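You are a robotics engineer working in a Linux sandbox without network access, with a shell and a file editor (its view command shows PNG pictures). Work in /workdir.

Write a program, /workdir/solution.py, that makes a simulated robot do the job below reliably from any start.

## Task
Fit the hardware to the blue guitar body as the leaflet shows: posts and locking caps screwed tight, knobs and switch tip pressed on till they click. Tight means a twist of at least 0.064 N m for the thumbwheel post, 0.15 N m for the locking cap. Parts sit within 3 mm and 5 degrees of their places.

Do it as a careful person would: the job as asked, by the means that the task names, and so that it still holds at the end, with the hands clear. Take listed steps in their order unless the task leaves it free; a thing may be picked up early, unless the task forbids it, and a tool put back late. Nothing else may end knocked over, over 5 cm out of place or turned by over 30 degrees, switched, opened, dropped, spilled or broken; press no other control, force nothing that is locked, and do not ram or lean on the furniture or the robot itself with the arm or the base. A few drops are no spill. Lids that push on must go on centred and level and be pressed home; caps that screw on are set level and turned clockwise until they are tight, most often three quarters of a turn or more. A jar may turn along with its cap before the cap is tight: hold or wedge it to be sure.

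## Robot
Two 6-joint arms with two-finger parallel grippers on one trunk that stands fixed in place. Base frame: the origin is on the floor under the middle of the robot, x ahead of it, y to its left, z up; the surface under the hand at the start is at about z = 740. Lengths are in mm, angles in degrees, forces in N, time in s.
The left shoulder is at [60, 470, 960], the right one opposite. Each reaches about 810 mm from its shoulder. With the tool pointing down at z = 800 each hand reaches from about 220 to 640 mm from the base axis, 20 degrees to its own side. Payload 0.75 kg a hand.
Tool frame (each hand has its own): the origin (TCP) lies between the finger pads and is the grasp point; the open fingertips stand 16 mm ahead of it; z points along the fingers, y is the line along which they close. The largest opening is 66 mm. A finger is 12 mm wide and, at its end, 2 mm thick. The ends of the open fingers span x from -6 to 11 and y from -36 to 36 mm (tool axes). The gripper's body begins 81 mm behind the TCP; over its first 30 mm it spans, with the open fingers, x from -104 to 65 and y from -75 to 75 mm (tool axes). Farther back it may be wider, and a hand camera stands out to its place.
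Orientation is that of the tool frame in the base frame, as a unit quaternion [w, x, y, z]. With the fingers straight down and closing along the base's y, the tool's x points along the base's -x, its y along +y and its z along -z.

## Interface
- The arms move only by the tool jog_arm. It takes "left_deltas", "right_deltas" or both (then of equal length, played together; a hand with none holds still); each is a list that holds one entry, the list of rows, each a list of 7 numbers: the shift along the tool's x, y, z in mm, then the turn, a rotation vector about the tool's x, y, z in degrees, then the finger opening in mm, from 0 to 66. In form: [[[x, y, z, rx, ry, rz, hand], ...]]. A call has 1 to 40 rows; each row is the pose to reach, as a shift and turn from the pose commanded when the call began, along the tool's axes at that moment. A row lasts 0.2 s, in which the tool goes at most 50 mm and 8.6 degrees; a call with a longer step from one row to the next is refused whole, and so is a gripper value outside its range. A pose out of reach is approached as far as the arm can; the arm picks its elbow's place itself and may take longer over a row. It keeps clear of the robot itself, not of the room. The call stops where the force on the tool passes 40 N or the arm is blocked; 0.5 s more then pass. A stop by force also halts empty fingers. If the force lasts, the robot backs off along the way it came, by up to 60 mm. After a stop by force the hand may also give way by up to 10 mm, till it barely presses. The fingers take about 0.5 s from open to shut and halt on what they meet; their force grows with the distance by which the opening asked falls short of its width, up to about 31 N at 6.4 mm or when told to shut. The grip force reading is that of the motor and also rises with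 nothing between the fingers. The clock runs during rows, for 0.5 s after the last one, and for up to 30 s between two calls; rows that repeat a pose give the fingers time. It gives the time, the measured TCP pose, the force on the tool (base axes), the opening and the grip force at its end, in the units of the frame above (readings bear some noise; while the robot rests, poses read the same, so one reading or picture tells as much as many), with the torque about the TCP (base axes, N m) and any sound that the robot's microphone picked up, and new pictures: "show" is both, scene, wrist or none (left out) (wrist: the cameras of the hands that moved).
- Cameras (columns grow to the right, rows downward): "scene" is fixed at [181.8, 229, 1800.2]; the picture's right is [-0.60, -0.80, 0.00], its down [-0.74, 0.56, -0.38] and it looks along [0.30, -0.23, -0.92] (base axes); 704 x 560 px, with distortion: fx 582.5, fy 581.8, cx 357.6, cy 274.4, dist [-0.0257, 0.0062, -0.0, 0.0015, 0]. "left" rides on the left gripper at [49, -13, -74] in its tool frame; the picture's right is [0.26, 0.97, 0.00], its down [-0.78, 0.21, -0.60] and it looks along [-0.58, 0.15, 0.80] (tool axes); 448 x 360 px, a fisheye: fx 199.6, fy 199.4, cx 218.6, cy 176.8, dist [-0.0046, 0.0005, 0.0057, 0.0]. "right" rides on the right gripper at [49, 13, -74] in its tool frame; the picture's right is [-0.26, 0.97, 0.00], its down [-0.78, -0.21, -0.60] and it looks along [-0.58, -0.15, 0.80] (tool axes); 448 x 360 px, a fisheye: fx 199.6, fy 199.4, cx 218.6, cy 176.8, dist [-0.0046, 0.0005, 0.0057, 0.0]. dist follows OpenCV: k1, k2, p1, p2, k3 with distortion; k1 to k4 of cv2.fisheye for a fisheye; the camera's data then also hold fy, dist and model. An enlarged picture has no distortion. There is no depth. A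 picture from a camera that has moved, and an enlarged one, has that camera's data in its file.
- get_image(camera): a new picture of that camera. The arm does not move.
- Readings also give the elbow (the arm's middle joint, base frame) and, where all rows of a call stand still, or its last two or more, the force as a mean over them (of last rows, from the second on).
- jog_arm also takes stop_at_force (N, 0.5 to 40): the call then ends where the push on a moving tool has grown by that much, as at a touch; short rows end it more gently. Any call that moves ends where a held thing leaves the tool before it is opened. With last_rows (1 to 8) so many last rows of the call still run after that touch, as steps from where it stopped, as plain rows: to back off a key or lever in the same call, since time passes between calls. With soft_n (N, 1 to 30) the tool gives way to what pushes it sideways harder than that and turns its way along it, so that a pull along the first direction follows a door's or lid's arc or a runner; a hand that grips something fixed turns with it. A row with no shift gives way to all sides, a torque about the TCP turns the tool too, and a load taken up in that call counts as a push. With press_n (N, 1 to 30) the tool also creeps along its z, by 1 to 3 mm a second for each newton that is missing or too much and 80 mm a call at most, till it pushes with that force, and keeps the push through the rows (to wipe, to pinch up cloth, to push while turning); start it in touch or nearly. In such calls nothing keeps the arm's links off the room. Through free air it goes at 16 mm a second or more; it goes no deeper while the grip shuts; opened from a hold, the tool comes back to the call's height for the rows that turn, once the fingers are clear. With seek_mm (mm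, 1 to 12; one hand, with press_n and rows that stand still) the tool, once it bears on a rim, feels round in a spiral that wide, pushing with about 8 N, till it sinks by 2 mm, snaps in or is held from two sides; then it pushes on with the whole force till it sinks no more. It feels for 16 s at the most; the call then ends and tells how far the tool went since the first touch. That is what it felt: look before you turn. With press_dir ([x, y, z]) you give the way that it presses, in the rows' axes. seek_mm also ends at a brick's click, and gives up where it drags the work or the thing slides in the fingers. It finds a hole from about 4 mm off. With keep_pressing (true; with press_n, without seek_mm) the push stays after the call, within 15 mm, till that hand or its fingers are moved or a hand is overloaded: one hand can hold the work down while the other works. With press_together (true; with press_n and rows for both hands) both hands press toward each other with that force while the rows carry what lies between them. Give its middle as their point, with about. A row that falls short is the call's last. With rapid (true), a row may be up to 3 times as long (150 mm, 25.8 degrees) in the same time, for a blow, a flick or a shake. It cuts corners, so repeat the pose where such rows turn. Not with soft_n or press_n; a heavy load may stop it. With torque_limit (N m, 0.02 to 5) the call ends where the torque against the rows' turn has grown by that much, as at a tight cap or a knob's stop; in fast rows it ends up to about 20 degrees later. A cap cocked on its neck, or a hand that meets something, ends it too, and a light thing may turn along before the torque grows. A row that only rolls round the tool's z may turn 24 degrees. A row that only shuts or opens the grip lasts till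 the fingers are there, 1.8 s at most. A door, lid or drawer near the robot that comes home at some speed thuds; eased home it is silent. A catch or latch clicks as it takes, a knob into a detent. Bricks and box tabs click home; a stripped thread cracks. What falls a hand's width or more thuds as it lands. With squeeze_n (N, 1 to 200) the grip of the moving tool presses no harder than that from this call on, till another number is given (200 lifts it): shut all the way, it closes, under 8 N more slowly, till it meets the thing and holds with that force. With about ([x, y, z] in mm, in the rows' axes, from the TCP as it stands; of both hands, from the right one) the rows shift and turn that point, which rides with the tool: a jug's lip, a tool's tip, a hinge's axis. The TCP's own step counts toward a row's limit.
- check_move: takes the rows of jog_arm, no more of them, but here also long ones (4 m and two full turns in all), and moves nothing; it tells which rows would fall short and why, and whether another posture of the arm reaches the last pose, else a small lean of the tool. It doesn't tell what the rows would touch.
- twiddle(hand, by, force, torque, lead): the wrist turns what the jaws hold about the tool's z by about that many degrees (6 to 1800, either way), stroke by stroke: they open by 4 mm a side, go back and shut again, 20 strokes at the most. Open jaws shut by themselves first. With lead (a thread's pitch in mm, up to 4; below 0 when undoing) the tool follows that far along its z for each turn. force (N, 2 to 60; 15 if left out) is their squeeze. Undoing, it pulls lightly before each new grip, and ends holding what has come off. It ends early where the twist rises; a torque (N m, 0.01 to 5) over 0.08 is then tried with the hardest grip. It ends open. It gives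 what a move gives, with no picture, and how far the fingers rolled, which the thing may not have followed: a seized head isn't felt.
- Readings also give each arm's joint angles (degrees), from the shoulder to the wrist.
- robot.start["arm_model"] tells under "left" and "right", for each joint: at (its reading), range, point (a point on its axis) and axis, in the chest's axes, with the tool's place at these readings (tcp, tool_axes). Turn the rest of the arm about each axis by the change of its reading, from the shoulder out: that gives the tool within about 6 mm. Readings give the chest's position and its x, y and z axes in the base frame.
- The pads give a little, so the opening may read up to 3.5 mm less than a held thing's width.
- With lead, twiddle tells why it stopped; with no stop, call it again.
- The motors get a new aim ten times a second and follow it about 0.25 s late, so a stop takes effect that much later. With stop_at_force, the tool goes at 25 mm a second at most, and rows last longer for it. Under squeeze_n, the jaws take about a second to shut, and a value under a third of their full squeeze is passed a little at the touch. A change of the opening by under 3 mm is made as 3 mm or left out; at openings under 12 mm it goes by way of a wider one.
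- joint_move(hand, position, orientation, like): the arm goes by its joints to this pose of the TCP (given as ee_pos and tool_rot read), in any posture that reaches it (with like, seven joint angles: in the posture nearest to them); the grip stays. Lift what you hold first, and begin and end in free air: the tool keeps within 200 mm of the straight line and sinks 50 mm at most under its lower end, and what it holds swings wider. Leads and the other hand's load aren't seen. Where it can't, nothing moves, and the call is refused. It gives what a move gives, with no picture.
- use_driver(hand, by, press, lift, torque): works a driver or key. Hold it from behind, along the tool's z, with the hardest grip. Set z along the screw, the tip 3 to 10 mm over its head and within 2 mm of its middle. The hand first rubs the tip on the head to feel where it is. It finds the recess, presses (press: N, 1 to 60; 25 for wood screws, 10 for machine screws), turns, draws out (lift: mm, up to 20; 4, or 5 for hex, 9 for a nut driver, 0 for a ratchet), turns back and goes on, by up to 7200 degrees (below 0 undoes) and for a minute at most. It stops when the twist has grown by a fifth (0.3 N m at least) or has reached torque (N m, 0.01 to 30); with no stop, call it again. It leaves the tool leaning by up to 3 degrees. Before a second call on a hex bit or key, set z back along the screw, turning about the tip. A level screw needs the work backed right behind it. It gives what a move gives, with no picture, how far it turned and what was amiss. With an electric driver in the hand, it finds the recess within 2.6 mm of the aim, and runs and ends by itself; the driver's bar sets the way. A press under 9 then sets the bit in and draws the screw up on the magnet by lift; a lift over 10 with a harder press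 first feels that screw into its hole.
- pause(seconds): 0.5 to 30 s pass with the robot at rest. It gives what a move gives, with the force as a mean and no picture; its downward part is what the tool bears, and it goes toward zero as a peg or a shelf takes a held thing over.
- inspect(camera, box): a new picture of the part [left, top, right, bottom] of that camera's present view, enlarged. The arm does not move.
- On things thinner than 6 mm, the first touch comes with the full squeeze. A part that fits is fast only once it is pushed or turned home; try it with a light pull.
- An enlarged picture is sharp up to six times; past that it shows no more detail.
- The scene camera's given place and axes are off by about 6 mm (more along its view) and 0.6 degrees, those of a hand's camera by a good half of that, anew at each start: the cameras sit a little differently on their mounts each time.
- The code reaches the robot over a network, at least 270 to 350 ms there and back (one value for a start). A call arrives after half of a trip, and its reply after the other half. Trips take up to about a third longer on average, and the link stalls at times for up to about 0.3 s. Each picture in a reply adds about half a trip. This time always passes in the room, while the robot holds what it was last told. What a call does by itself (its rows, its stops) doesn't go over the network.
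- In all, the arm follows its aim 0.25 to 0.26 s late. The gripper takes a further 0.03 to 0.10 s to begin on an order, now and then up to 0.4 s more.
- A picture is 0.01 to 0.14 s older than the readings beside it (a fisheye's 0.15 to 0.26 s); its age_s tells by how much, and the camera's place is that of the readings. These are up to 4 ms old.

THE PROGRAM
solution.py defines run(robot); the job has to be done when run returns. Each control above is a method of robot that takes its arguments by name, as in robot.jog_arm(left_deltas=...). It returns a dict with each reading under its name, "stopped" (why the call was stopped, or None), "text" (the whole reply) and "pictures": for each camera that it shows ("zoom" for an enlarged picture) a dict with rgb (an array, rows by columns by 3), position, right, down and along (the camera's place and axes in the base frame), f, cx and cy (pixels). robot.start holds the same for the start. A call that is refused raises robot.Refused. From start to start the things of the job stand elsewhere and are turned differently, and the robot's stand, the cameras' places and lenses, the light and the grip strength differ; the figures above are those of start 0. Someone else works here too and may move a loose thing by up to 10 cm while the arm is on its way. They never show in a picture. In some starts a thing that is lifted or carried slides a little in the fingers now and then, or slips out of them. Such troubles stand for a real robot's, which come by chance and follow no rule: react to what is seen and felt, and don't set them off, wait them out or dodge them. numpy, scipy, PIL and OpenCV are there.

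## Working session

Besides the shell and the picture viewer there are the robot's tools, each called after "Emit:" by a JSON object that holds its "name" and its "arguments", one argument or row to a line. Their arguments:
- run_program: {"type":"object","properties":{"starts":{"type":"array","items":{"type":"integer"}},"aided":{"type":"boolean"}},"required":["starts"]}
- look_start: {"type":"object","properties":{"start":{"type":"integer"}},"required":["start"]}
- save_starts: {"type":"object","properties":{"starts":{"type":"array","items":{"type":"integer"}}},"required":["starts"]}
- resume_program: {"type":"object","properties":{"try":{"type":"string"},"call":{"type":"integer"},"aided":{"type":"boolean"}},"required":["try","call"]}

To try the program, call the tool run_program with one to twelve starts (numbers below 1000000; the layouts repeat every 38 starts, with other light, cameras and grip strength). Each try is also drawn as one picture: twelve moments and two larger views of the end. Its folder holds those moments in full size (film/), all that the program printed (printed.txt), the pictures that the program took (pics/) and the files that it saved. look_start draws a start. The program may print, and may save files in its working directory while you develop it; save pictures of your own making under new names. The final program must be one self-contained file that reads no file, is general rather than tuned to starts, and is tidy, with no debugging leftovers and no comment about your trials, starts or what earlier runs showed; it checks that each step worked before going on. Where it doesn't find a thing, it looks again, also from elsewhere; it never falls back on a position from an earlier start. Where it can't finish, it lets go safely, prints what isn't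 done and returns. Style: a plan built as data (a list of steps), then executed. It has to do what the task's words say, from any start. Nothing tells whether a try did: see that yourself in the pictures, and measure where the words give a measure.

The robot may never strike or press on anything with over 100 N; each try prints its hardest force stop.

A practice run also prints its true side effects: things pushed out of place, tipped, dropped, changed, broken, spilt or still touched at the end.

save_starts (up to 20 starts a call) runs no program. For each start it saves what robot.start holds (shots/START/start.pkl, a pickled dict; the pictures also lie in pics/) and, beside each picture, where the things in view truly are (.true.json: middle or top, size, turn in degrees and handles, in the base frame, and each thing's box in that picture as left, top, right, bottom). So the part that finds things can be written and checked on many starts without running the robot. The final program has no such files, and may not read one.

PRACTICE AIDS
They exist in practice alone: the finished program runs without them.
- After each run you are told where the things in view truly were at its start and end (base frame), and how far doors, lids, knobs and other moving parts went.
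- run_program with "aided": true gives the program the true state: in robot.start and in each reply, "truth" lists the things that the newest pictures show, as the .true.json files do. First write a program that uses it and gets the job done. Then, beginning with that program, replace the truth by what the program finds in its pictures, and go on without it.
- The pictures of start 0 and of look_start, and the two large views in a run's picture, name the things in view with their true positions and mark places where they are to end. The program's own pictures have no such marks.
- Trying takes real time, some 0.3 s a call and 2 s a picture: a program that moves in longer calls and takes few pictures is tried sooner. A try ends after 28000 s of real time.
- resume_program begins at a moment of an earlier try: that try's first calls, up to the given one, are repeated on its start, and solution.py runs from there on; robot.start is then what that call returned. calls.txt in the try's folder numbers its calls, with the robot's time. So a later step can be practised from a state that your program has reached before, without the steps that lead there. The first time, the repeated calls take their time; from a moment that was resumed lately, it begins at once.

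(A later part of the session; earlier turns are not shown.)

```bash
cd /workdir && cat s/k_work.py exp/rec.py exp/x1.py
```

```text
# ------------------------------------------------------------------- fitting

class Fitter(Lookout):
    """Takes parts from the bench to their places."""

    def __init__(self, robot):
        super().__init__(robot)
        self.last_seen = None

    def carry_out(self, step):
        for _ in range(ATTEMPTS):
            parts = self.loose_parts(step.kind, self.last_seen)
            part = min(parts, key=lambda part: norm(middle_of(part) - step.place[:3, 3]))
            self.last_seen = middle_of(part)
            try:
                transfer = plan(part, step.place, self.hands, self.bench.obstacles(part))
                held = self.pick(part, transfer)
                if transfer.final and self.put_on(transfer.hand, held, step):
                    return
                self.set_down(transfer.hand, step.kind, held, transfer.source if transfer.final else transfer.target)
            except Trouble as trouble:
                print(f'{step.name}: {trouble}')
        raise Trouble('it did not work out')

    def pick(self, part, transfer):
        """Take a part up. Gives its pose in the tool's frame."""
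        hand, kind, tool = transfer.hand, part.kind, transfer.source @ transfer.grasp
        away = unit(Z - tool[2, 1] * tool[:3, 1])
        self.travel(hand, pose(away * 28) @ tool, opening=max(transfer.opening, 36))
        found, view = self.look_again(hand, part)
        if found is None:
            raise Trouble('it is not where it was')
        place = nearest_alike(kind, found.pose, part.pose)
        if angle_between(place[:3, 2], part.pose[:3, 2]) > 8 or norm(change_to(place, part.pose)[3:]) > 10:
            raise Trouble('it lies otherwise than it seemed')
        place = fit([view], kind.shape, place, [2, 2, 1, 0.5, 0.5, 3], 5).pose
        tool = place @ inverse(part.pose) @ tool
        hand.move(*hand.line_to(pose(away * 14) @ tool), opening=transfer.opening)
        hand.move(*hand.line_to(tool), speed=0.4)
        hand.settle(tool)
        hand.grip(0, squeeze_n=SQUEEZE)
        self.bench.forget(found)
        held = pose((apply(inverse(hand.tool), apply(tool, PINCH)) - PINCH) * [1, 0, 1]) @ inverse(transfer.grasp)
        missed = abs(hand.width - transfer.width + 1) > 4
        if missed:
            hand.grip(transfer.opening)
        if not hand.move(*hand.line_to(raised(hand.tool, 25)), speed=0.6) or missed:
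            raise Trouble('the fingers did not get hold of it')
        return self.measure(hand, kind, held, [1.5, 0.2, 1, 2, 4, 2])

    def measure(self, hand, kind, held, deviations):
        """Where a part sits in the fingers, from a picture."""
        view = hand.zoom(ball(apply(hand.tool @ held, kind.middle), kind.radius + 6))
        place = view.tool @ held
        found = fit([view], kind.shape, place, spread_about(view.tool @ pose(PINCH), place, deviations),
                    2.5 * scale_at(view, place[:3, 3]))
        return inverse(view.tool) @ found.pose

    def load_of(self, kind, held):
        return apply(held, kind.shape.points[::12])

    def facing(self, hand, kind, held, place):
        """Of the poses in which a held part lies as in this one, the easiest for the hand; None if there is none."""
        grasp = Grasps(inverse(held)[None], np.array([hand.width + 1]), np.zeros(1))
        station = Station(kind, place, [hand], grasp, watched=True, slack=15).check(self.bench.obstacles())
        return station.best_place() if np.isfinite(station.costs.min()) else None

    def set_down(self, hand, kind, held, place):
        tool = place @ inverse(held)
        if not self.travel(hand, raised(tool, 14), self.load_of(kind, held)):
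            raise Trouble('it slipped out')
        hand.move(*hand.line_to(raised(tool, 2)), speed=0.4)
        hand.sink(hand.tool[2, 3] - tool[2, 3] + 2.5, held[:3, 3])
        place = hand.tool @ held
        self.let_go(hand)
        self.look_again(hand, Found(kind, place, 1, True))

    def let_go(self, hand, height=28):
        hand.grip(hand.width + 1 + 2 * GAP)
        tool = hand.tool
        hand.move(*hand.line_to(pose(unit(Z - tool[2, 1] * tool[:3, 1]) * height) @ tool), speed=0.6)

    def sight_place(self, hand, step, screens):
        """How the step's place is shifted as the hand's camera sees it, which makes up for the arm's errors."""
        shape, nominal = step.mate
        view = hand.zoom(ball(step.place[:3, 3] * [1, 1, 0], 75), screens + self.bench.screens())
        body = fit([view], LANDMARKS, np.eye(4), spread_about(pose(view.eye), np.eye(4), [1, 1, 1, 0.2, 0.2, 0.2]), 7).pose
        view = hand.zoom(apply(nominal, shape.points * 1.3), screens + self.bench.screens(shape))
        found = fit([view], shape, body @ nominal, [0.5, 0.5, 0.15, 0.1, 0.1, 0.5], 1.2 * scale_at(view, nominal[:3, 3]))
        return found.pose @ inverse(nominal)

    def put_on(self, hand, held, step):
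        """Take a held part to its place and fasten it. Tells whether the grasp allows that."""
        kind, place = step.kind, self.facing(hand, step.kind, held, step.place)
        if place is None:
            return False
        mouth = raised(place, step.depth)
        aside, height = (mouth @ inverse(held))[:3, :3] @ ASIDE, max(14, 30 - mouth[2, 3])
        hover = pose(Z * height + aside * [1, 1, 0] * max(min(kind.radius, 26) + 4 - height * aside[2], 0)) @ mouth
        if not self.travel(hand, hover @ inverse(held), self.load_of(kind, held)):
            raise Trouble('it slipped out')
        held = self.measure(hand, kind, held, [1, 0.1, 0.5, 0.5, 2, 0.5])
        shift = self.sight_place(hand, step, [(kind.screen, hand.tool @ held, 1)])
        held = self.insert(hand, held, step, shift @ place)
        step.finish(self, hand, held, step, shift)
        self.bench.fitted.append(Found(kind, raised(step.place, -step.travel), 1, True))
        return True

    def insert(self, hand, held, step, place):
        """Lower a part onto its mate. Each landing on the rim rules out a patch of where the opening may be."""
        mouth, kind = raised(place, step.depth), step.kind
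        offsets = np.mgrid[-2:2:41j, -2:2:41j, 0:1].reshape(3, -1).T
        odds = np.exp(-0.5 * (norm(offsets, axis=1) / 0.5) ** 2)
        hand.move(*hand.line_to(raised(mouth, 14) @ inverse(held))[:-1],
                  *hand.line_to(pose(-3 * hand.dip(held[:3, 3])) @ mouth @ inverse(held))[-1:], speed=0.4)
        for _ in range(HOPS):
            point, best = held[:3, 3], offsets[cv2.GaussianBlur(odds.reshape(41, 41), (0, 0), 10 * step.play).argmax()]
            hand.settle(pose(best - 2.5 * hand.dip(point)) @ mouth @ inverse(held), point,
                        (step.play, 1.2, min(60 * step.play / kind.radius, 1.5)))
            hand.sink(apply(hand.tool, point)[2] - mouth[2, 3] + 4, point)
            if apply(hand.tool, point)[2] < mouth[2, 3] - 0.8 and self.lower(hand, held, place[2, 3]) < mouth[2, 3] - 3:
                return held
            held = self.measure_in_touch(hand, kind, held, mouth[2, 3])
            tried = (hand.tool @ held - mouth)[:3, 3] * [1, 1, 0]
            odds *= 1 - 0.9 * ramp(abs(offsets - tried).max(axis=1), step.play + 0.2, step.play - 0.1)
            hand.sink(-2.5, point)
        raise Trouble('it does not go in')

    def lower(self, hand, held, level):
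        """Lower a held part to a level, or until something stops it. Gives the height that it reaches."""
        before, height = np.inf, (hand.tool @ held)[2, 3]
        while level + 0.5 < height < before - 1:
            hand.move(*hand.line_to(raised(hand.tool, -min(height - level + 2, 7))), speed=0.3, free=False)
            before, height = height, (hand.tool @ held)[2, 3]
        return height

    def measure_in_touch(self, hand, kind, held, level):
        """Where a part sits in the fingers while its underside rests on a level, which settles its distance."""
        view = hand.zoom(ball(apply(hand.tool @ held, kind.middle), kind.radius + 6))
        place = slid(view.tool @ held, view, level - (view.tool @ held)[2, 3])
        found = fit([view], kind.shape, place, [1, 1, 0.1, 1.5, 1.5, 1.5], 1.5 * scale_at(view, place[:3, 3]))
        return inverse(view.tool) @ found.pose

    def lay(self, hand, held, step, shift):
        self.let_go(hand)

    def press(self, hand, held, step, shift):
        for force in range(8, 25, 4):
            hand.push(-Z * force, held[:3, 3])
            if 'snap' in hand.reply['text']:
                break
        hand.move(hand.joints, free=False)
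        self.let_go(hand)

    def screw(self, hand, held, step, shift):
        self.let_go(hand, 8)
        width = step.kind.grips[0][1]
        other, tools = best_stroke(step.kind, shift @ raised(step.place, -step.travel), [hand], self.bench.obstacles())
        self.travel(hand, raised(tools[0], 12), opening=width + 2 * GAP)
        for _ in range(int(TWIST[1] / (5 * len(tools))) + 1):
            hand.move(*hand.line_to(tools[0]), speed=0.4)
            hand.settle(tools[0], within=(1, 0.7, 3))
            hand.grip(0, squeeze_n=TWIST[0])
            hand.move(*map(hand.model.joints, tools[1:]), free=False, relax=False)
            hand.grip(width + 2 * GAP)
            hand.move(*[hand.within_reach(raised(tool, 4)) for tool in tools[::-1]])
        self.let_go(hand)


# ------------------------------------------------------------------- the plan

Step = namedtuple('Step', 'name kind place depth travel play mate finish')
ATTEMPTS, HOPS, SQUEEZE = 8, 14, 200
ASIDE = unit((-0.89, 0, -0.45))        # across the camera's line of sight to the fingertips, in the tool's frame
TWIST = [12, 1300]


def steps(kind, places, mouth, seat, home, play, mate, finish, mate_at=None, mate_level=0):
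    return [Step(f'{kind.name} at {at[0]:g}, {at[1]:g}', kind, pose((*at, seat)), mouth - seat, seat - home, play,
                 (mate, pose((*(mate_at or at), mate_level))), finish) for at in places]


PAIR = [(43, 0), (-43, 0)]
PLAN = [
    *steps(BLACK_PICKUP, CAVITIES[:1], 0, -16, -16, 0.4, CAVITY, Fitter.lay),
    *steps(CREAM_PICKUP, CAVITIES[1:], 0, -16, -16, 0.4, CAVITY, Fitter.lay),
    *steps(RING, CAVITIES[:1], 10, 0, 0, 0.4, BLACK_PICKUP.shape, Fitter.lay, mate_level=-16),
    *steps(RING, CAVITIES[1:], 10, 0, 0, 0.4, CREAM_PICKUP.shape, Fitter.lay, mate_level=-16),
    *steps(POST, BUSHINGS, 0.15, -9, -9.6, 0.5, BUSHING, Fitter.screw),
    *steps(BRIDGE, [(0, 44)], 17.5, 5.8, 5.8, 0.5, joined((POST.shape, -9.6, PAIR)), Fitter.lay),
    *steps(SADDLE, [(x, 44) for x in POCKETS[::-1]], 17.5, 10, 12, 0.2, BRIDGE.shape, Fitter.lay, (0, 44), 5.8),
    *steps(TAILPIECE, [(0, 92)], 22.6, 2, 2, 0.4, joined((STUD, 0, PAIR)), Fitter.lay),
    *steps(CAP, STUDS, 22.6, 15.5, 14.8, 0.5, STUD, Fitter.screw),
    *steps(KNOB, POTS, 15.4, 4.7, 2.3, 0.6, POT, Fitter.press),
    *steps(TIP, [SWITCH], 15, 7, 5, 0.4, LEVER, Fitter.press),
]


def run(robot):
    fitter = Fitter(robot)
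    fitter.prepare()
    for step in PLAN:
        fitter.carry_out(step)
import pickle, time, os, sys, traceback
np.set_printoptions(precision=2, suppress=True, linewidth=200)
class Rec:
    n = 0; t = 0.0; truth = None
    def __init__(s, robot, first=0):
        s.robot = robot; s.start = robot.start; s.Refused = robot.Refused; Rec.n = first
        s.f = open('log.pkl', 'wb') if type(robot).__name__ != 'Replay' else None
        s.keep('start', {}, robot.start)
    def keep(s, name, k, r):
        Rec.t = r.get('time', Rec.t); Rec.truth = r.get('truth', Rec.truth)
        if s.f:
            r = dict(r); r['pictures'] = {c: {**p, 'rgb': None} for c, p in r.get('pictures', {}).items()}
            pickle.dump((Rec.n, name, k, r), s.f); s.f.flush()
    def __getattr__(s, name):
        def call(**k):
            r = getattr(s.robot, name)(**k); Rec.n += 1; s.keep(name, k, r)
            if r.get('stopped'): say('STOPPED', r['stopped'])
            for line in r.get('text', '').splitlines():
                if 'sound' in line or 'heard' in line or 'click' in line: say('SOUND', line)
            return r
        return call
def say(*a):
    with open('dev.txt', 'a') as f: print('[%d %.0f]' % (Rec.n, Rec.t), *a, file=f)
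def which(robot):
    for s in range(20):
        st = pickle.load(open(f'/workdir/shots/{s}/start.pkl', 'rb'))
        if np.allclose(st['pictures']['scene']['position'], robot.start['pictures']['scene']['position'], atol=.5): return s
class _P(pickle.Pickler):
    def persistent_id(s, o):
        if isinstance(o, Rec): return 'robot'
        if isinstance(o, (type, Kind, Shape)):
            for k, v in globals().items():
                if v is o: return k
def checkpoint(fitter, tag):
    with open(f'state_{Rec.n}_{tag}.pkl', 'wb') as f: _P(f).dump(fitter)
def restore(path, robot):
    class U(pickle.Unpickler):
        def persistent_load(s, k): return robot if k == 'robot' else globals()[k]
    return U(open(path, 'rb')).load()
def brief(p): return '%s %s t%.0f h%.0f sc%.2f' % (p.kind.name, middle_of(p).round(1), angle_between(p.pose[:3, 2], Z), bearing(p.pose[:3, 0 if abs(p.pose[2, 2]) > .9 else 2]), p.score)
def wrap(owner, name, after=None, before=None):
    space = owner if isinstance(owner, dict) else None
    f = space[name] if space else getattr(owner, name)
    def g(*a, **k):
        b = before(*a, **k) if before else None
        r = f(*a, **k)
        if after: after(r, b, *a, **k)
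        return r
    space.__setitem__(name, g) if space else setattr(owner, name, g)
G = globals(); LAST = {}
wrap(G, 'fit', lambda r, b, *a, **k: LAST.update(fit=r, views=a[0]))
wrap(G, 'find_parts', lambda r, b, *a, **k: [say('  found', brief(p)) for p in r])
wrap(G, 'find_leaflet', lambda r, b, *a: say('leaflet', r[0][:2, 3], bearing(r[0][:, 0]).round(), round(r[1], 2)))
def lean(T): return '%.0f' % (angle_between(T[:3, 2], -Z) * np.sign(T[2, 0] * -1 + 1e-9))
wrap(G, 'plan', lambda r, b, p, *a: say('plan', brief(p), r.hand.side, 'final' if r.final else 'via %s' % brief(p._replace(pose=r.target)), 'lean', lean(r.source @ r.grasp), lean(r.target @ r.grasp), 'tips', apply(r.grasp, PINCH), 'open', r.opening))
wrap(G, 'best_stroke', lambda r, b, *a: say('stroke', r[0].side, 5 * len(r[1]) - 5, 'lean', lean(r[1][0]), 'tips', apply(r[1][0], PINCH)))
wrap(Lookout, 'calibrate', lambda r, b, s, h: say('calibrated', h.side, len(r), h.model.errors, 'tint %.2f' % h.tint))
wrap(Lookout, 'look_again', lambda r, b, s, h, p: say('  again', brief(r[0]) if r[0] else None, middle_of(r[0]) - middle_of(p) if r[0] else ''))
for _n in ('measure', 'measure_in_touch'):
    wrap(Fitter, _n, lambda r, b, s, h, k, held, d, n=_n: say(' ', n, change_to(r, held), 'sc %.2f' % LAST['fit'].score, 'y %.2f' % apply(r, k.middle)[1], 'w', h.width))
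wrap(Fitter, 'sight_place', lambda r, b, s, h, st, sc: say('  sight', change_to(r @ st.place, st.place), 'sc %.2f seen %.0f' % (LAST['fit'].score, LAST['fit'].seen)))
wrap(Hand, 'settle', lambda r, b, h, T, point=PINCH, *a, **k: say('  settle', b[0], '->', apply(h.tool, point) - apply(T, point), change_to(h.tool, T)[3:], Rec.n - b[1], 'calls'), lambda h, T, point=PINCH, *a, **k: (apply(h.tool, point) - apply(T, point), Rec.n))
wrap(Hand, 'sink', lambda r, b, h, d, p: say('  sink %.1f' % d, b, '->', apply(h.tool, p), 'F', h.reply[h.side + '_ft_force']), lambda h, d, p: apply(h.tool, p))
wrap(Fitter, 'insert', lambda r, b, s, h, held, st, place: say('  inserted', change_to(h.tool @ r, place), 'z %.1f' % (h.tool @ r)[2, 3]))
def truths(name=None):
    return [(t['name'], t['centre'], t.get('tilt'), t.get('yaw')) for t in (Rec.truth or []) if name is None or name in t['name']]
def _name(o): return next((k for k, v in G.items() if v is o), None)
def _fit(r, b, views, shape, start, *a, **k):
    who = sys._getframe(2).f_code.co_name
    who = who if who != 'g' else sys._getframe(3).f_code.co_name
    if who not in ('refine', 'calibrate') and not hasattr(G.get('ROBOT'), 'replay_only'):
        name = next((_name(k) + '.shape' for k in KINDS if k.shape is shape), None) or _name(shape) or next(('PLAN[%d].mate[0]' % i for i, s in enumerate(PLAN) if s.mate[0] is shape), '?')
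        with open('fits.pkl', 'ab') as f: pickle.dump((Rec.n, who, name, start, a, tuple(r)), f)
wrap(G, 'fit', _fit)
def _view(v, b, h, picture, screens):
    with open('seen.pkl', 'ab') as f:
        pickle.dump((Rec.n, h.side, v.camera, v.tool, v.tint, h.width, h.opening, [(next((_name(k) + '.screen' for k in KINDS if k.screen is sh), None) or _name(sh), T, m) for sh, T, m in screens]), f)
wrap(Hand, 'view_of', _view)
JOBS = {0: [4, 5, 6, 7, 8], 1: [4, 5, 6, 7, 8], 16: [4, 5, 6, 7, 8], 10: [4, 5, 6, 7, 8], 6: [4, 13, 14], 5: [13, 14, 15], 18: [13, 14, 15], 12: [13, 14, 19],
        7: [16, 17, 18, 19], 2: [16, 17, 19], 11: [0, 1, 2, 3], 4: [0, 1, 2, 3]}
SQ = {0: (12, 12), 1: (12, 200), 16: (8, 16), 10: (200, 20), 6: (12, 200), 5: (200, 200), 18: (16, 200), 12: (200, 200)}
def _push(r, b, h, F, p): say('  push', F, apply(h.tool, p), 'F', h.reply.get(h.side + '_mean force'), 'lag', h.aim - h.joints)
wrap(Hand, 'push', _push)
def near(name): return [t[1:] for t in truths(name) if abs(t[1][1] + 50) < 180]
def _move(r, b, h, *w, **k):
    if k.get('relax') is False:
        say('  turned lag', h.aim - h.joints - h.offset(h.joints, 0), 'T', h.reply[h.side + '_ft_torque'], 'F', h.reply[h.side + '_ft_force'], 'w', h.width, apply(h.tool, PINCH), h.reply[h.side + '_finger_force'])
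        h.zoom(ball(apply(h.tool, PINCH), 22)); say('    ', near(LAST['name']))
wrap(Hand, 'move', _move)
wrap(Fitter, 'lower', lambda r, b, s, h, held, level: say('  lowered', (h.tool @ held)[:3, 3], 'F', h.reply[h.side + '_ft_force']))
wrap(Fitter, 'let_go', lambda r, b, s, h, *a: (h.zoom(ball(apply(h.tool, PINCH) - (a[0] if a else 28) * Z, LAST['radius'] + 12)), say('  let go', near(LAST['name']))))
def run(robot):
    s = which(robot); robot = Rec(robot); t0 = time.process_time(); n = 0
    try:
        fitter = Fitter(robot); fitter.prepare(); say('cpu', time.process_time() - t0, sorted(p.kind.name[:3] for p in fitter.bench.loose), len(fitter.bench.loose))
        for k in JOBS[s]:
            step = PLAN[k]; say('STEP', step.name); LAST.update(name=step.kind.name, radius=step.kind.radius)
            if k in (4, 6, 7, 14): checkpoint(fitter, k)
            if step.finish is Fitter.screw: TWIST[0] = SQ[s][n]; n += 1; say('squeeze', TWIST)
            fitter.carry_out(step)
    except Exception: say(traceback.format_exc()); print(traceback.format_exc()[-100:])
    say('cpu', time.process_time() - t0)
ATTEMPTS = 5
_loose = Lookout.loose_parts
def loose_parts(self, kind, near=None):
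    if Rec.t > 750: raise RuntimeError('late')
    return _loose(self, kind, near)
Lookout.loose_parts = loose_parts
```

View /workdir/start0/pics/000_scene.png

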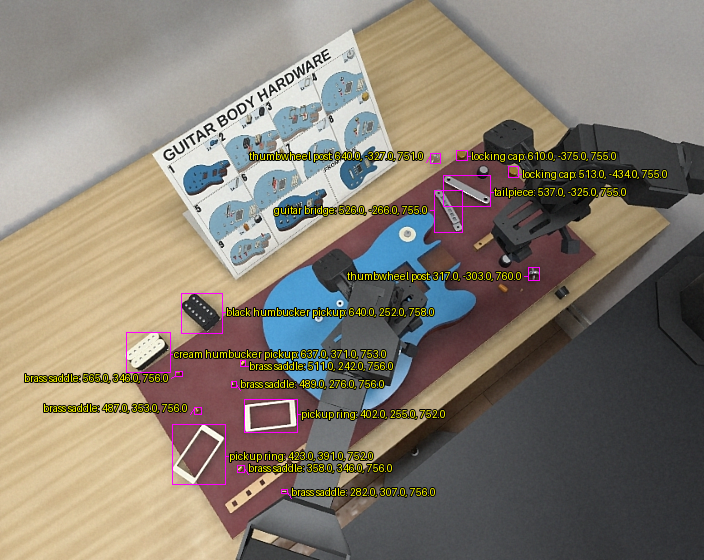

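```bash
cd /workdir && ls runs | tr '\n' ' '; ls runs/009_start2 | head -30; cat lg.py st.py sh.py off.py rp.py ed.py build.py
```

```text
002_start0 003_start0 004_start0 004_start1 004_start2 005_start0 005_start1 006_start0 006_start2 007_start0 007_start1 007_start10 007_start11 007_start12 007_start15 007_start18 007_start19 007_start2 007_start4 007_start6 007_start8 008_start0 008_start14 009_start0 009_start1 009_start10 009_start11 009_start12 009_start16 009_start18 009_start2 009_start4 009_start5 009_start6 009_start7 calls.txt
dev.txt
film
film.png
fits.pkl
pics
printed.txt
seen.pkl
solution.py
import sys,re
for run in sys.argv[2:]:
    print('==',run)
    for l in open(f'/workdir/runs/{run}/dev.txt'):
        if re.search(sys.argv[1],l): print(re.sub(r'\[ ','[',re.sub(r' +',' ',l.rstrip()))[:200].replace('thumbwheel ','').replace('locking ',''))
import sys,re
for run in sys.argv[1:]:
    print('==',run); L=open(f'/workdir/runs/{run}/dev.txt').read().splitlines(); out=[]
    for i,l in enumerate(L):
        if 'turned lag' in l:
            m=re.search(r'T \[(.*?)\]',l); t=m.group(1).split(',')[2]; z=re.findall(r'\(\[(.*?)\], (\d+), (.*?)\)',L[i+1]); j=re.search(r'lag \[(.*?)\]',l).group(1).split()[5]
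            out.append('%s|%s|%s'%(t.strip(),j,' '.join(a.split(',')[2].strip()[:-2]+'/'+c[:-2] for a,b,c in z)))
        elif re.search('stroke|squeeze|inserted|SOUND|STOP|let go',l):
            if out: print('   ','  '.join(out)); out=[]
            print(re.sub(' +',' ',l)[:150])
"""sh.py RUN call call ... : show pictures of calls"""
from d import *
def pics_of(run):
    C=[l.split() for l in open(f'/workdir/runs/{run}/calls.txt')]
    Z_=sorted(glob.glob(f'/workdir/runs/{run}/pics/*_zoom.png'),key=lambda f:int(f.split('/')[-1].split('_')[0]))
    return dict(zip([int(c[0]) for c in C if c[3]=='inspect'],Z_))
if __name__=='__main__':
    P=pics_of(sys.argv[1]); ims=[]; want=[]
    for a in sys.argv[2:]: want+=[n for n in P if int(a.split('-')[0])<=n<=int(a.split('-')[-1])]
    for n in want:
        im=cv2.resize(np.array(Image.open(P[n]).convert('RGB')),(300,300),interpolation=cv2.INTER_AREA); cv2.putText(im,str(n),(3,14),0,.5,(255,255,0),1); ims.append(im)
    save('a',tile(ims,min(5,len(ims)))); print(len(ims))
from d import *
exec(open('/workdir/exp/rec.py').read().split('def brief')[0].replace("np.set_printoptions","(lambda **k:0)"))
def brief(p): return '%s %s t%.0f h%.0f sc%.2f' % (p.kind.name, middle_of(p).round(1), angle_between(p.pose[:3, 2], Z), bearing(p.pose[:3, 0 if abs(p.pose[2, 2]) > .9 else 2]), p.score)
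def load(path):
    class U(pickle.Unpickler):
        def persistent_load(s,k): return None if k=='robot' else globals()[k]
        def find_class(s,m,n): return globals()[n.split('.')[0]] if 'run_path' in m or m in('prog','__main__') else super().find_class(m,n)
    return U(open(path,'rb')).load()
def pics_of(run):
    C=[l.split() for l in open(f'/workdir/runs/{run}/calls.txt')]
    Z_=sorted(glob.glob(f'/workdir/runs/{run}/pics/*_zoom.png'),key=lambda f:int(f.split('/')[-1].split('_')[0]))
    return dict(zip([int(c[0]) for c in C if c[3]=='inspect'],Z_))
def pic(f): return {**json.load(open(f[:-3]+'json')),'rgb':np.array(Image.open(f).convert('RGB'))}
def stream(f):
    L=[]
    if os.path.exists(f):
        with open(f,'rb') as h:
            while True:
                try: L.append(pickle.load(h))
                except EOFError: break
    return L
class Run:
    def __init__(s,run):
        s.run=run; s.P=pics_of(run); s.S={r[0]:r for r in stream(f'/workdir/runs/{run}/seen.pkl')}; s.F=stream(f'/workdir/runs/{run}/fits.pkl')
    def view(s,n,known=None):
        _,side,cam,tool,tint,w,o,scr=s.S[n]
        v=View(pic(s.P[n]),cam,[(gripper_shape(w),tool,.5 if o<w else 2)]+[(eval(k),T,m) for k,T,m in scr if k],tint); v.tool=tool; v.n=n; v.side=side; v.run=s.run
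        if known is not None: classify(v,known)
        return v
def small(im,n=300): return cv2.resize(np.clip(im,0,255).astype(np.uint8),(n,n),interpolation=cv2.INTER_AREA)
def cls(v): return v.classes*255*(.4+.6*v.free[...,None])+30*v.free[...,None]
def label(im,t): cv2.putText(im,t,(3,14),0,.42,(0,0,0),3); cv2.putText(im,t,(3,14),0,.42,(255,255,255),1); return im
def coarser(v,p,finest=float(os.environ.get('FINE',4))):
    w=View(shrunk({'rgb':v.rgb,'f':v.focal[0],'cx':v.centre[0],'cy':v.centre[1]},finest/scale_at(v,p)),v.camera,v.screens,v.tint); w.tool=v.tool; return w
def cls(v): return np.dstack([v.classes[...,0],np.maximum(v.classes[...,1],.5*v.classes[...,3]),v.classes[...,2]])*255*(.4+.6*v.free[...,None])+30*v.free[...,None]
"""offline replay of a run; keeps FITS (call, who, args, result) and VIEWS"""
import sys,os,pickle,glob,json
from PIL import Image
import numpy as np
def calls(run):
    f=open(f'/workdir/runs/{run}/log.pkl','rb'); L=[]
    while True:
        try: L.append(pickle.load(f))
        except (EOFError,pickle.UnpicklingError): return L
def files(run,L):
    F={}
    for cam in ('left','right','scene','zoom'):
        fs=sorted(glob.glob(f'/workdir/runs/{run}/pics/*_{cam}.png'),key=lambda f:int(f.split('/')[-1].split('_')[0]))
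        F.update(zip([(c[0],cam) for c in L if cam in c[3]['pictures']],fs))
    return F
class End(BaseException): pass
class Replay:
    replay=1
    class Refused(Exception): pass
    def __init__(s,run,first=0,last=None):
        L=calls(run); s.F=files(run,L); s.L={c[0]:c for c in L}; s.i=first; s.last=last or max(s.L); s.start=s.filled(s.L[first])
    def filled(s,c):
        n,name,k,r=c; r=dict(r); r['pictures']={cam:{**p,'rgb':np.array(Image.open(s.F[n,cam]).convert('RGB'))} for cam,p in r['pictures'].items()}; return r
    def __getattr__(s,name):
        def call(**k):
            s.i+=1
            if s.i>s.last: raise End()
            c=s.L[s.i]
            if c[1]!=name: print('DIVERGED at',s.i,c[1],name); raise End()
            return s.filled(c)
        return call
def program(run,src=None):
    g={'__name__':'prog'}; exec(compile(open(src or f'/workdir/runs/{run}/solution.py').read(),'solution.py','exec'),g); return g
def trace(run,last=None,src=None,quiet=True):
    g=program(run,src); R=Replay(run,0,last); FITS=[]; VIEWS={}
    os.makedirs('/tmp/rp',exist_ok=True); os.chdir('/tmp/rp'); g['checkpoint']=lambda *a:None
    g['say']=(lambda *a:None) if quiet else (lambda *a:print(R.i,*a))
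    g['wrap'](g,'fit',lambda r,b,*a,**k:FITS.append((R.i,sys._getframe(2).f_code.co_name,a,r)))
    g['wrap'](g['Hand'],'view_of',lambda r,b,h,*a:(VIEWS.__setitem__(R.i,r),setattr(r,'side',h.side),setattr(r,'n',R.i)))
    try: g['run'](R)
    except End: pass
    os.chdir('/workdir'); return g,FITS,VIEWS
def sub(f,a,b):
    f='/workdir/s/'+f+'.py'; t=open(f).read(); assert t.count(a)==1,(f,a,t.count(a)); open(f,'w').write(t.replace(a,b))
def between(f,a,b,new):
    f='/workdir/s/'+f+'.py'; t=open(f).read(); assert t.count(a)==1,(f,a,t.count(a)); i=t.index(a); j=t.index(b,i+1) if b else len(t); open(f,'w').write(t[:i]+new+t[j:])
import sys,glob
t=''.join(open(f).read() for f in sorted(glob.glob('/workdir/s/*.py')))
for a in sys.argv[1:]: t+='\n\n'+open(f'/workdir/exp/{a}.py').read()
open('/workdir/solution.py','w').write(t); compile(t,'solution.py','exec'); print(len(t.splitlines()),'lines')
```

```bash
cd /workdir && grep -n "STEP switch" runs/009_start2/dev.txt; awk '/STEP switch/{f=1} f' runs/009_start2/dev.txt | sed 's/  */ /g' | cut -c1-220 | head -70; sed -n 192,210p runs/009_start2/calls.txt | cut -c1-200
```

```text
70:[136 289] STEP switch tip at 78, -144
[136 289] STEP switch tip at 78, -144
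[136 289] plan switch tip [ 251.9 -244. -48.2] t86 h-12 sc0.83 right via switch tip [ -74. -222. -39.3] t86 h120 sc0.83 lean 49 49 tips [ 0.35 0. 12.47] open 16.0
[138 295] again switch tip [ 251.6 -247.3 -47.5] t86 h-11 sc0.78 [-0.26 -3.29 0.75]
[144 306] settle [0.82 1.19 2.11] -> [ 0.71 -0.61 1.35] [-0.04 0.05 -0.29] 4 calls
[147 309] measure [-1.99 -0.08 -1.92 2.86 -0.27 0.17] sc 0.74 y 0.08 w 8.4
[150 321] sink 3.7 [ -71.18 -229.92 -38.69] -> [ -71.2 -229.88 -38.75] F [-0.9, -0.1, 3.3]
[153 324] let go []
[154 324] again switch tip [ -76. -222.1 -40. ] t88 h121 sc0.82 [-0.37 0.04 -1.95]
[154 324] plan switch tip [ -76. -222.1 -40. ] t88 h121 sc0.82 right final lean 28 -60 tips [-0.3 0. 7.52] open 16.0
[156 333] again switch tip [ -75.9 -223.7 -39.6] t86 h121 sc0.85 [ 0.12 -1.59 0.43]
[158 338] settle [ 0.06 -0.33 0.29] -> [ 0.06 -0.33 0.29] [ 0.05 -0.13 -0.17] 0 calls
[161 341] measure [ 0.49 -0.05 -1.74 0.35 -0.04 -0.33] sc 0.67 y 0.43 w 8.4
[163 347] measure [ 0.18 0.04 -0.27 0.04 0.1 -0.01] sc 0.78 y 0.47 w 8.4
[165 347] sight [ 1.98 -1.01 0.89 0.28 -0.36 -0.12] sc 0.94 seen 29
[167 352] settle [ 0.46 0.46 -0. ] -> [ 0.25 0.25 -0.19] [-0.25 -0.13 0.25] 1 calls
[168 354] sink 6.3 [ 80.91 -144.7 18.2 ] -> [ 80.09 -145.11 14.33] F [1.5, 0.3, 0.6]
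[169 355] lowered [ 80.98 -144.37 13.4 ] F [-4.1, -2.7, 5.5]
[170 355] measure_in_touch [ 0.5 0.49 -3.74 0.29 -4.84 -0.33] sc 0.66 y 0.93 w 8.4
[171 358] sink -2.5 [ 80.91 -144.55 13.35] -> [ 81.64 -144.03 16.48] F [0.2, -1.0, 0.5]
[173 361] settle [ 0.63 -2.12 0.35] -> [ 0.21 -0.23 0.24] [0.23 0.47 0.54] 2 calls
[174 363] sink 6.7 [ 80.87 -145.18 18.63] -> [ 81.08 -145.25 18.66] F [-1.4, -1.1, 5.1]
[175 363] measure_in_touch [-0.9 -0.67 3.58 0.38 2.2 0.9 ] sc 0.75 y 0.41 w 8.4
[176 365] sink -2.5 [ 81.1 -145.13 18.23] -> [ 81.72 -144.98 19.58] F [0.7, -0.3, -1.4]
[180 372] settle [ 1.17 2.95 -1.1 ] -> [ 0.06 -0.16 -0.7 ] [ 0.87 -0.51 0.11] 4 calls
[181 374] sink 5.8 [ 80.73 -145.12 17.69] -> [ 80.07 -144.95 15. ] F [2.5, 1.4, -0.1]
[183 378] lowered [ 81. -143.8 13.48] F [-6.0, -2.9, 7.5]
[184 378] measure_in_touch [ 0.57 0.57 -4.58 -0.79 -6.96 -0.16] sc 0.68 y 0.91 w 8.4
[185 380] sink -2.5 [ 81.17 -143.84 13.2 ] -> [ 81.01 -143.72 15.24] F [-2.1, -0.7, -0.5]
[189 387] settle [-0.22 -2.67 -0.69] -> [ 5.34 -5.11 11.22] [ 0.59 0.31 -1.67] 4 calls
[190 389] sink 17.7 [ 86.01 -150.07 29.61] -> [ 87.64 -150.61 30.46] F [-6.7, -2.9, 24.1]
[191 389] measure_in_touch [-9.01 -3. 18.15 0.9 1.78 1.75] sc 0.21 y -1.79 w 8.4
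[192 391] sink -2.5 [ 87.9 -150.52 30.41] -> [ 87.24 -148.26 31.21] F [1.4, -2.0, 1.9]
[196 398] settle [ 7.85 11.1 -1.71] -> [-2.08 1.77 -1.47] [-0.62 0.19 0.43] 4 calls
[197 400] sink 5.0 [ 78.59 -143.2 16.92] -> [ 75.12 -141.6 7.81] F [0.4, 0.0, -0.5]
[197 400] lowered [ 75.12 -141.6 7.81] F [0.4, 0.0, -0.5]
[197 400] inserted [-4.86 3.41 -0.08 -0.59 0.99 0.7 ] z 7.8
[198 402] push [-0. -0. -8.] [ 61.22 -144.1 -12.35] F [-0.77, 0.72, 12.22] lag [-0.04 0.72 0.13 -1.03 -0.56 -0.24]
[199 404] push [ -0. -0. -12.] [ 60.83 -144.71 -11.96] F [7.62, 4.56, 32.54] lag [-0.13 2.29 1.83 -4.62 -1.75 -0.76]
[200 405] STOPPED stopped in row 4 (right hand): the force on the tool passed its limit at 45 N (the readings are from after the stop); the commanded pose is now the measured one
[201 406] push [ -0. -0. -16.] [ 61.12 -143.97 -11.99] F None lag [ 0.15 -0.79 -0.33 0.33 0.07 -0.16]
[202 408] STOPPED stopped in row 5 (right hand): the force on the tool passed its limit at 53 N (the readings are from after the stop); the commanded pose is now the measured one
[203 409] push [ -0. -0. -20.] [ 58.1 -143.37 -11.07] F None lag [ 0.16 -0.74 -0.31 0.25 0.05 -0.07]
[204 410] STOPPED stopped in row 4 (right hand): the force on the tool passed its limit at 55 N (the readings are from after the stop); the commanded pose is now the measured one
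[205 411] push [ -0. -0. -24.] [ 56.14 -143.58 -11.77] F None lag [ 0.15 -0.77 -0.35 -0.01 0.15 0.3 ]
[209 416] let go []
[209 416] cpu 50.841663818
192 390.9 s jog_arm
193 392.8 s jog_arm
194 394.6 s jog_arm
195 396.4 s jog_arm
196 398.2 s jog_arm
197 400.0 s jog_arm
198 401.8 s jog_arm
199 403.6 s jog_arm
200 405.2 s jog_arm
201 406.2 s joint_move
202 407.9 s jog_arm
203 408.9 s joint_move
204 410.4 s jog_arm
205 411.4 s joint_move
206 413.0 s jog_arm
207 414.2 s jog_arm
208 416.2 s jog_arm
209 416.5 s inspect
```

```bash
cd /workdir && grep -n -B8 -A6 STOPPED runs/009_start7/dev.txt | sed 's/  */ /g' | cut -c1-260; sed -n 152,162p runs/009_start7/calls.txt | cut -c1-200; cat runs/009_start7/printed.txt | tail -20 | cut -c1-300
```

```text
70-[137 287] push [ -0. -0. -20.] [-109.22 69.74 0.53] F [7.98, 13.71, 15.88] lag [-0.1 2.27 1.41 -0.06 2.25 0.19]
71-[141 293] let go []
72-[141 293] STEP knob at -92, 128
73-[141 293] plan knob [ 64.5 -447.9 -40.5] t88 h-83 sc0.63 right final lean 43 -45 tips [-3.54 0. 3.96] open 30.4
74-[143 299] again None 
75-[149 307] found knob [ 62.9 -447.4 -41.2] t89 h-84 sc0.70
76-[150 307] plan knob [ 62.9 -447.4 -41.2] t89 h-84 sc0.70 right final lean 44 -45 tips [-3.54 0. 3.96] open 30.4
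77-[152 313] again None 
78:[157 322] STOPPED stopped in row 5 (right hand): the force on the tool passed its limit at 40 N (the readings are from after the stop); the commanded pose is now the measured one
79-[186 354] found knob [ 64.8 -449.5 -41.2] t88 h-83 sc0.64
80-[186 354] plan knob [ 64.8 -449.5 -41.2] t88 h-83 sc0.64 right final lean 43 -45 tips [-3.54 0. 3.96] open 30.4
81-[188 368] again None 
82-[192 372] found knob [ 63. -447.1 -40.3] t88 h96 sc0.47
83-[194 372] plan knob [ 63. -447.1 -40.3] t88 h96 sc0.47 right final lean 43 -45 tips [3.54 0. 3.96] open 30.4
84-[196 384] again knob [ 63.2 -449.4 -42.9] t88 h-84 sc0.63 [ 0.22 -2.35 -2.59]
152 313.4 s inspect
153 317.6 s jog_arm
154 317.9 s inspect
155 318.8 s inspect
156 320.1 s inspect
157 322.4 s jog_arm
158 323.5 s joint_move
159 323.8 s inspect
160 324.6 s inspect
161 325.5 s inspect
162 326.4 s inspect
knob at -92, 128: it is not where it was
knob at -92, 128: it is not where it was
knob at -92, 128: it is not where it was
knob at -92, 128: it lies otherwise than it seemed
knob at -92, 128: it is not where it was
1514, in carry_out
    raise Trouble('it did not work out')
<run_path>.Trouble: it did not work out
```

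```bash
cd /workdir && python3 sh.py 009_start2 161-209; ls runs/009_start2/film
```

```text
9
00_0s.png
01_27s.png
02_61s.png
03_89s.png
04_112s.png
05_145s.png
06_172s.png
07_217s.png
08_257s.png
09_301s.png
10_374s.png
11_417s.png
```

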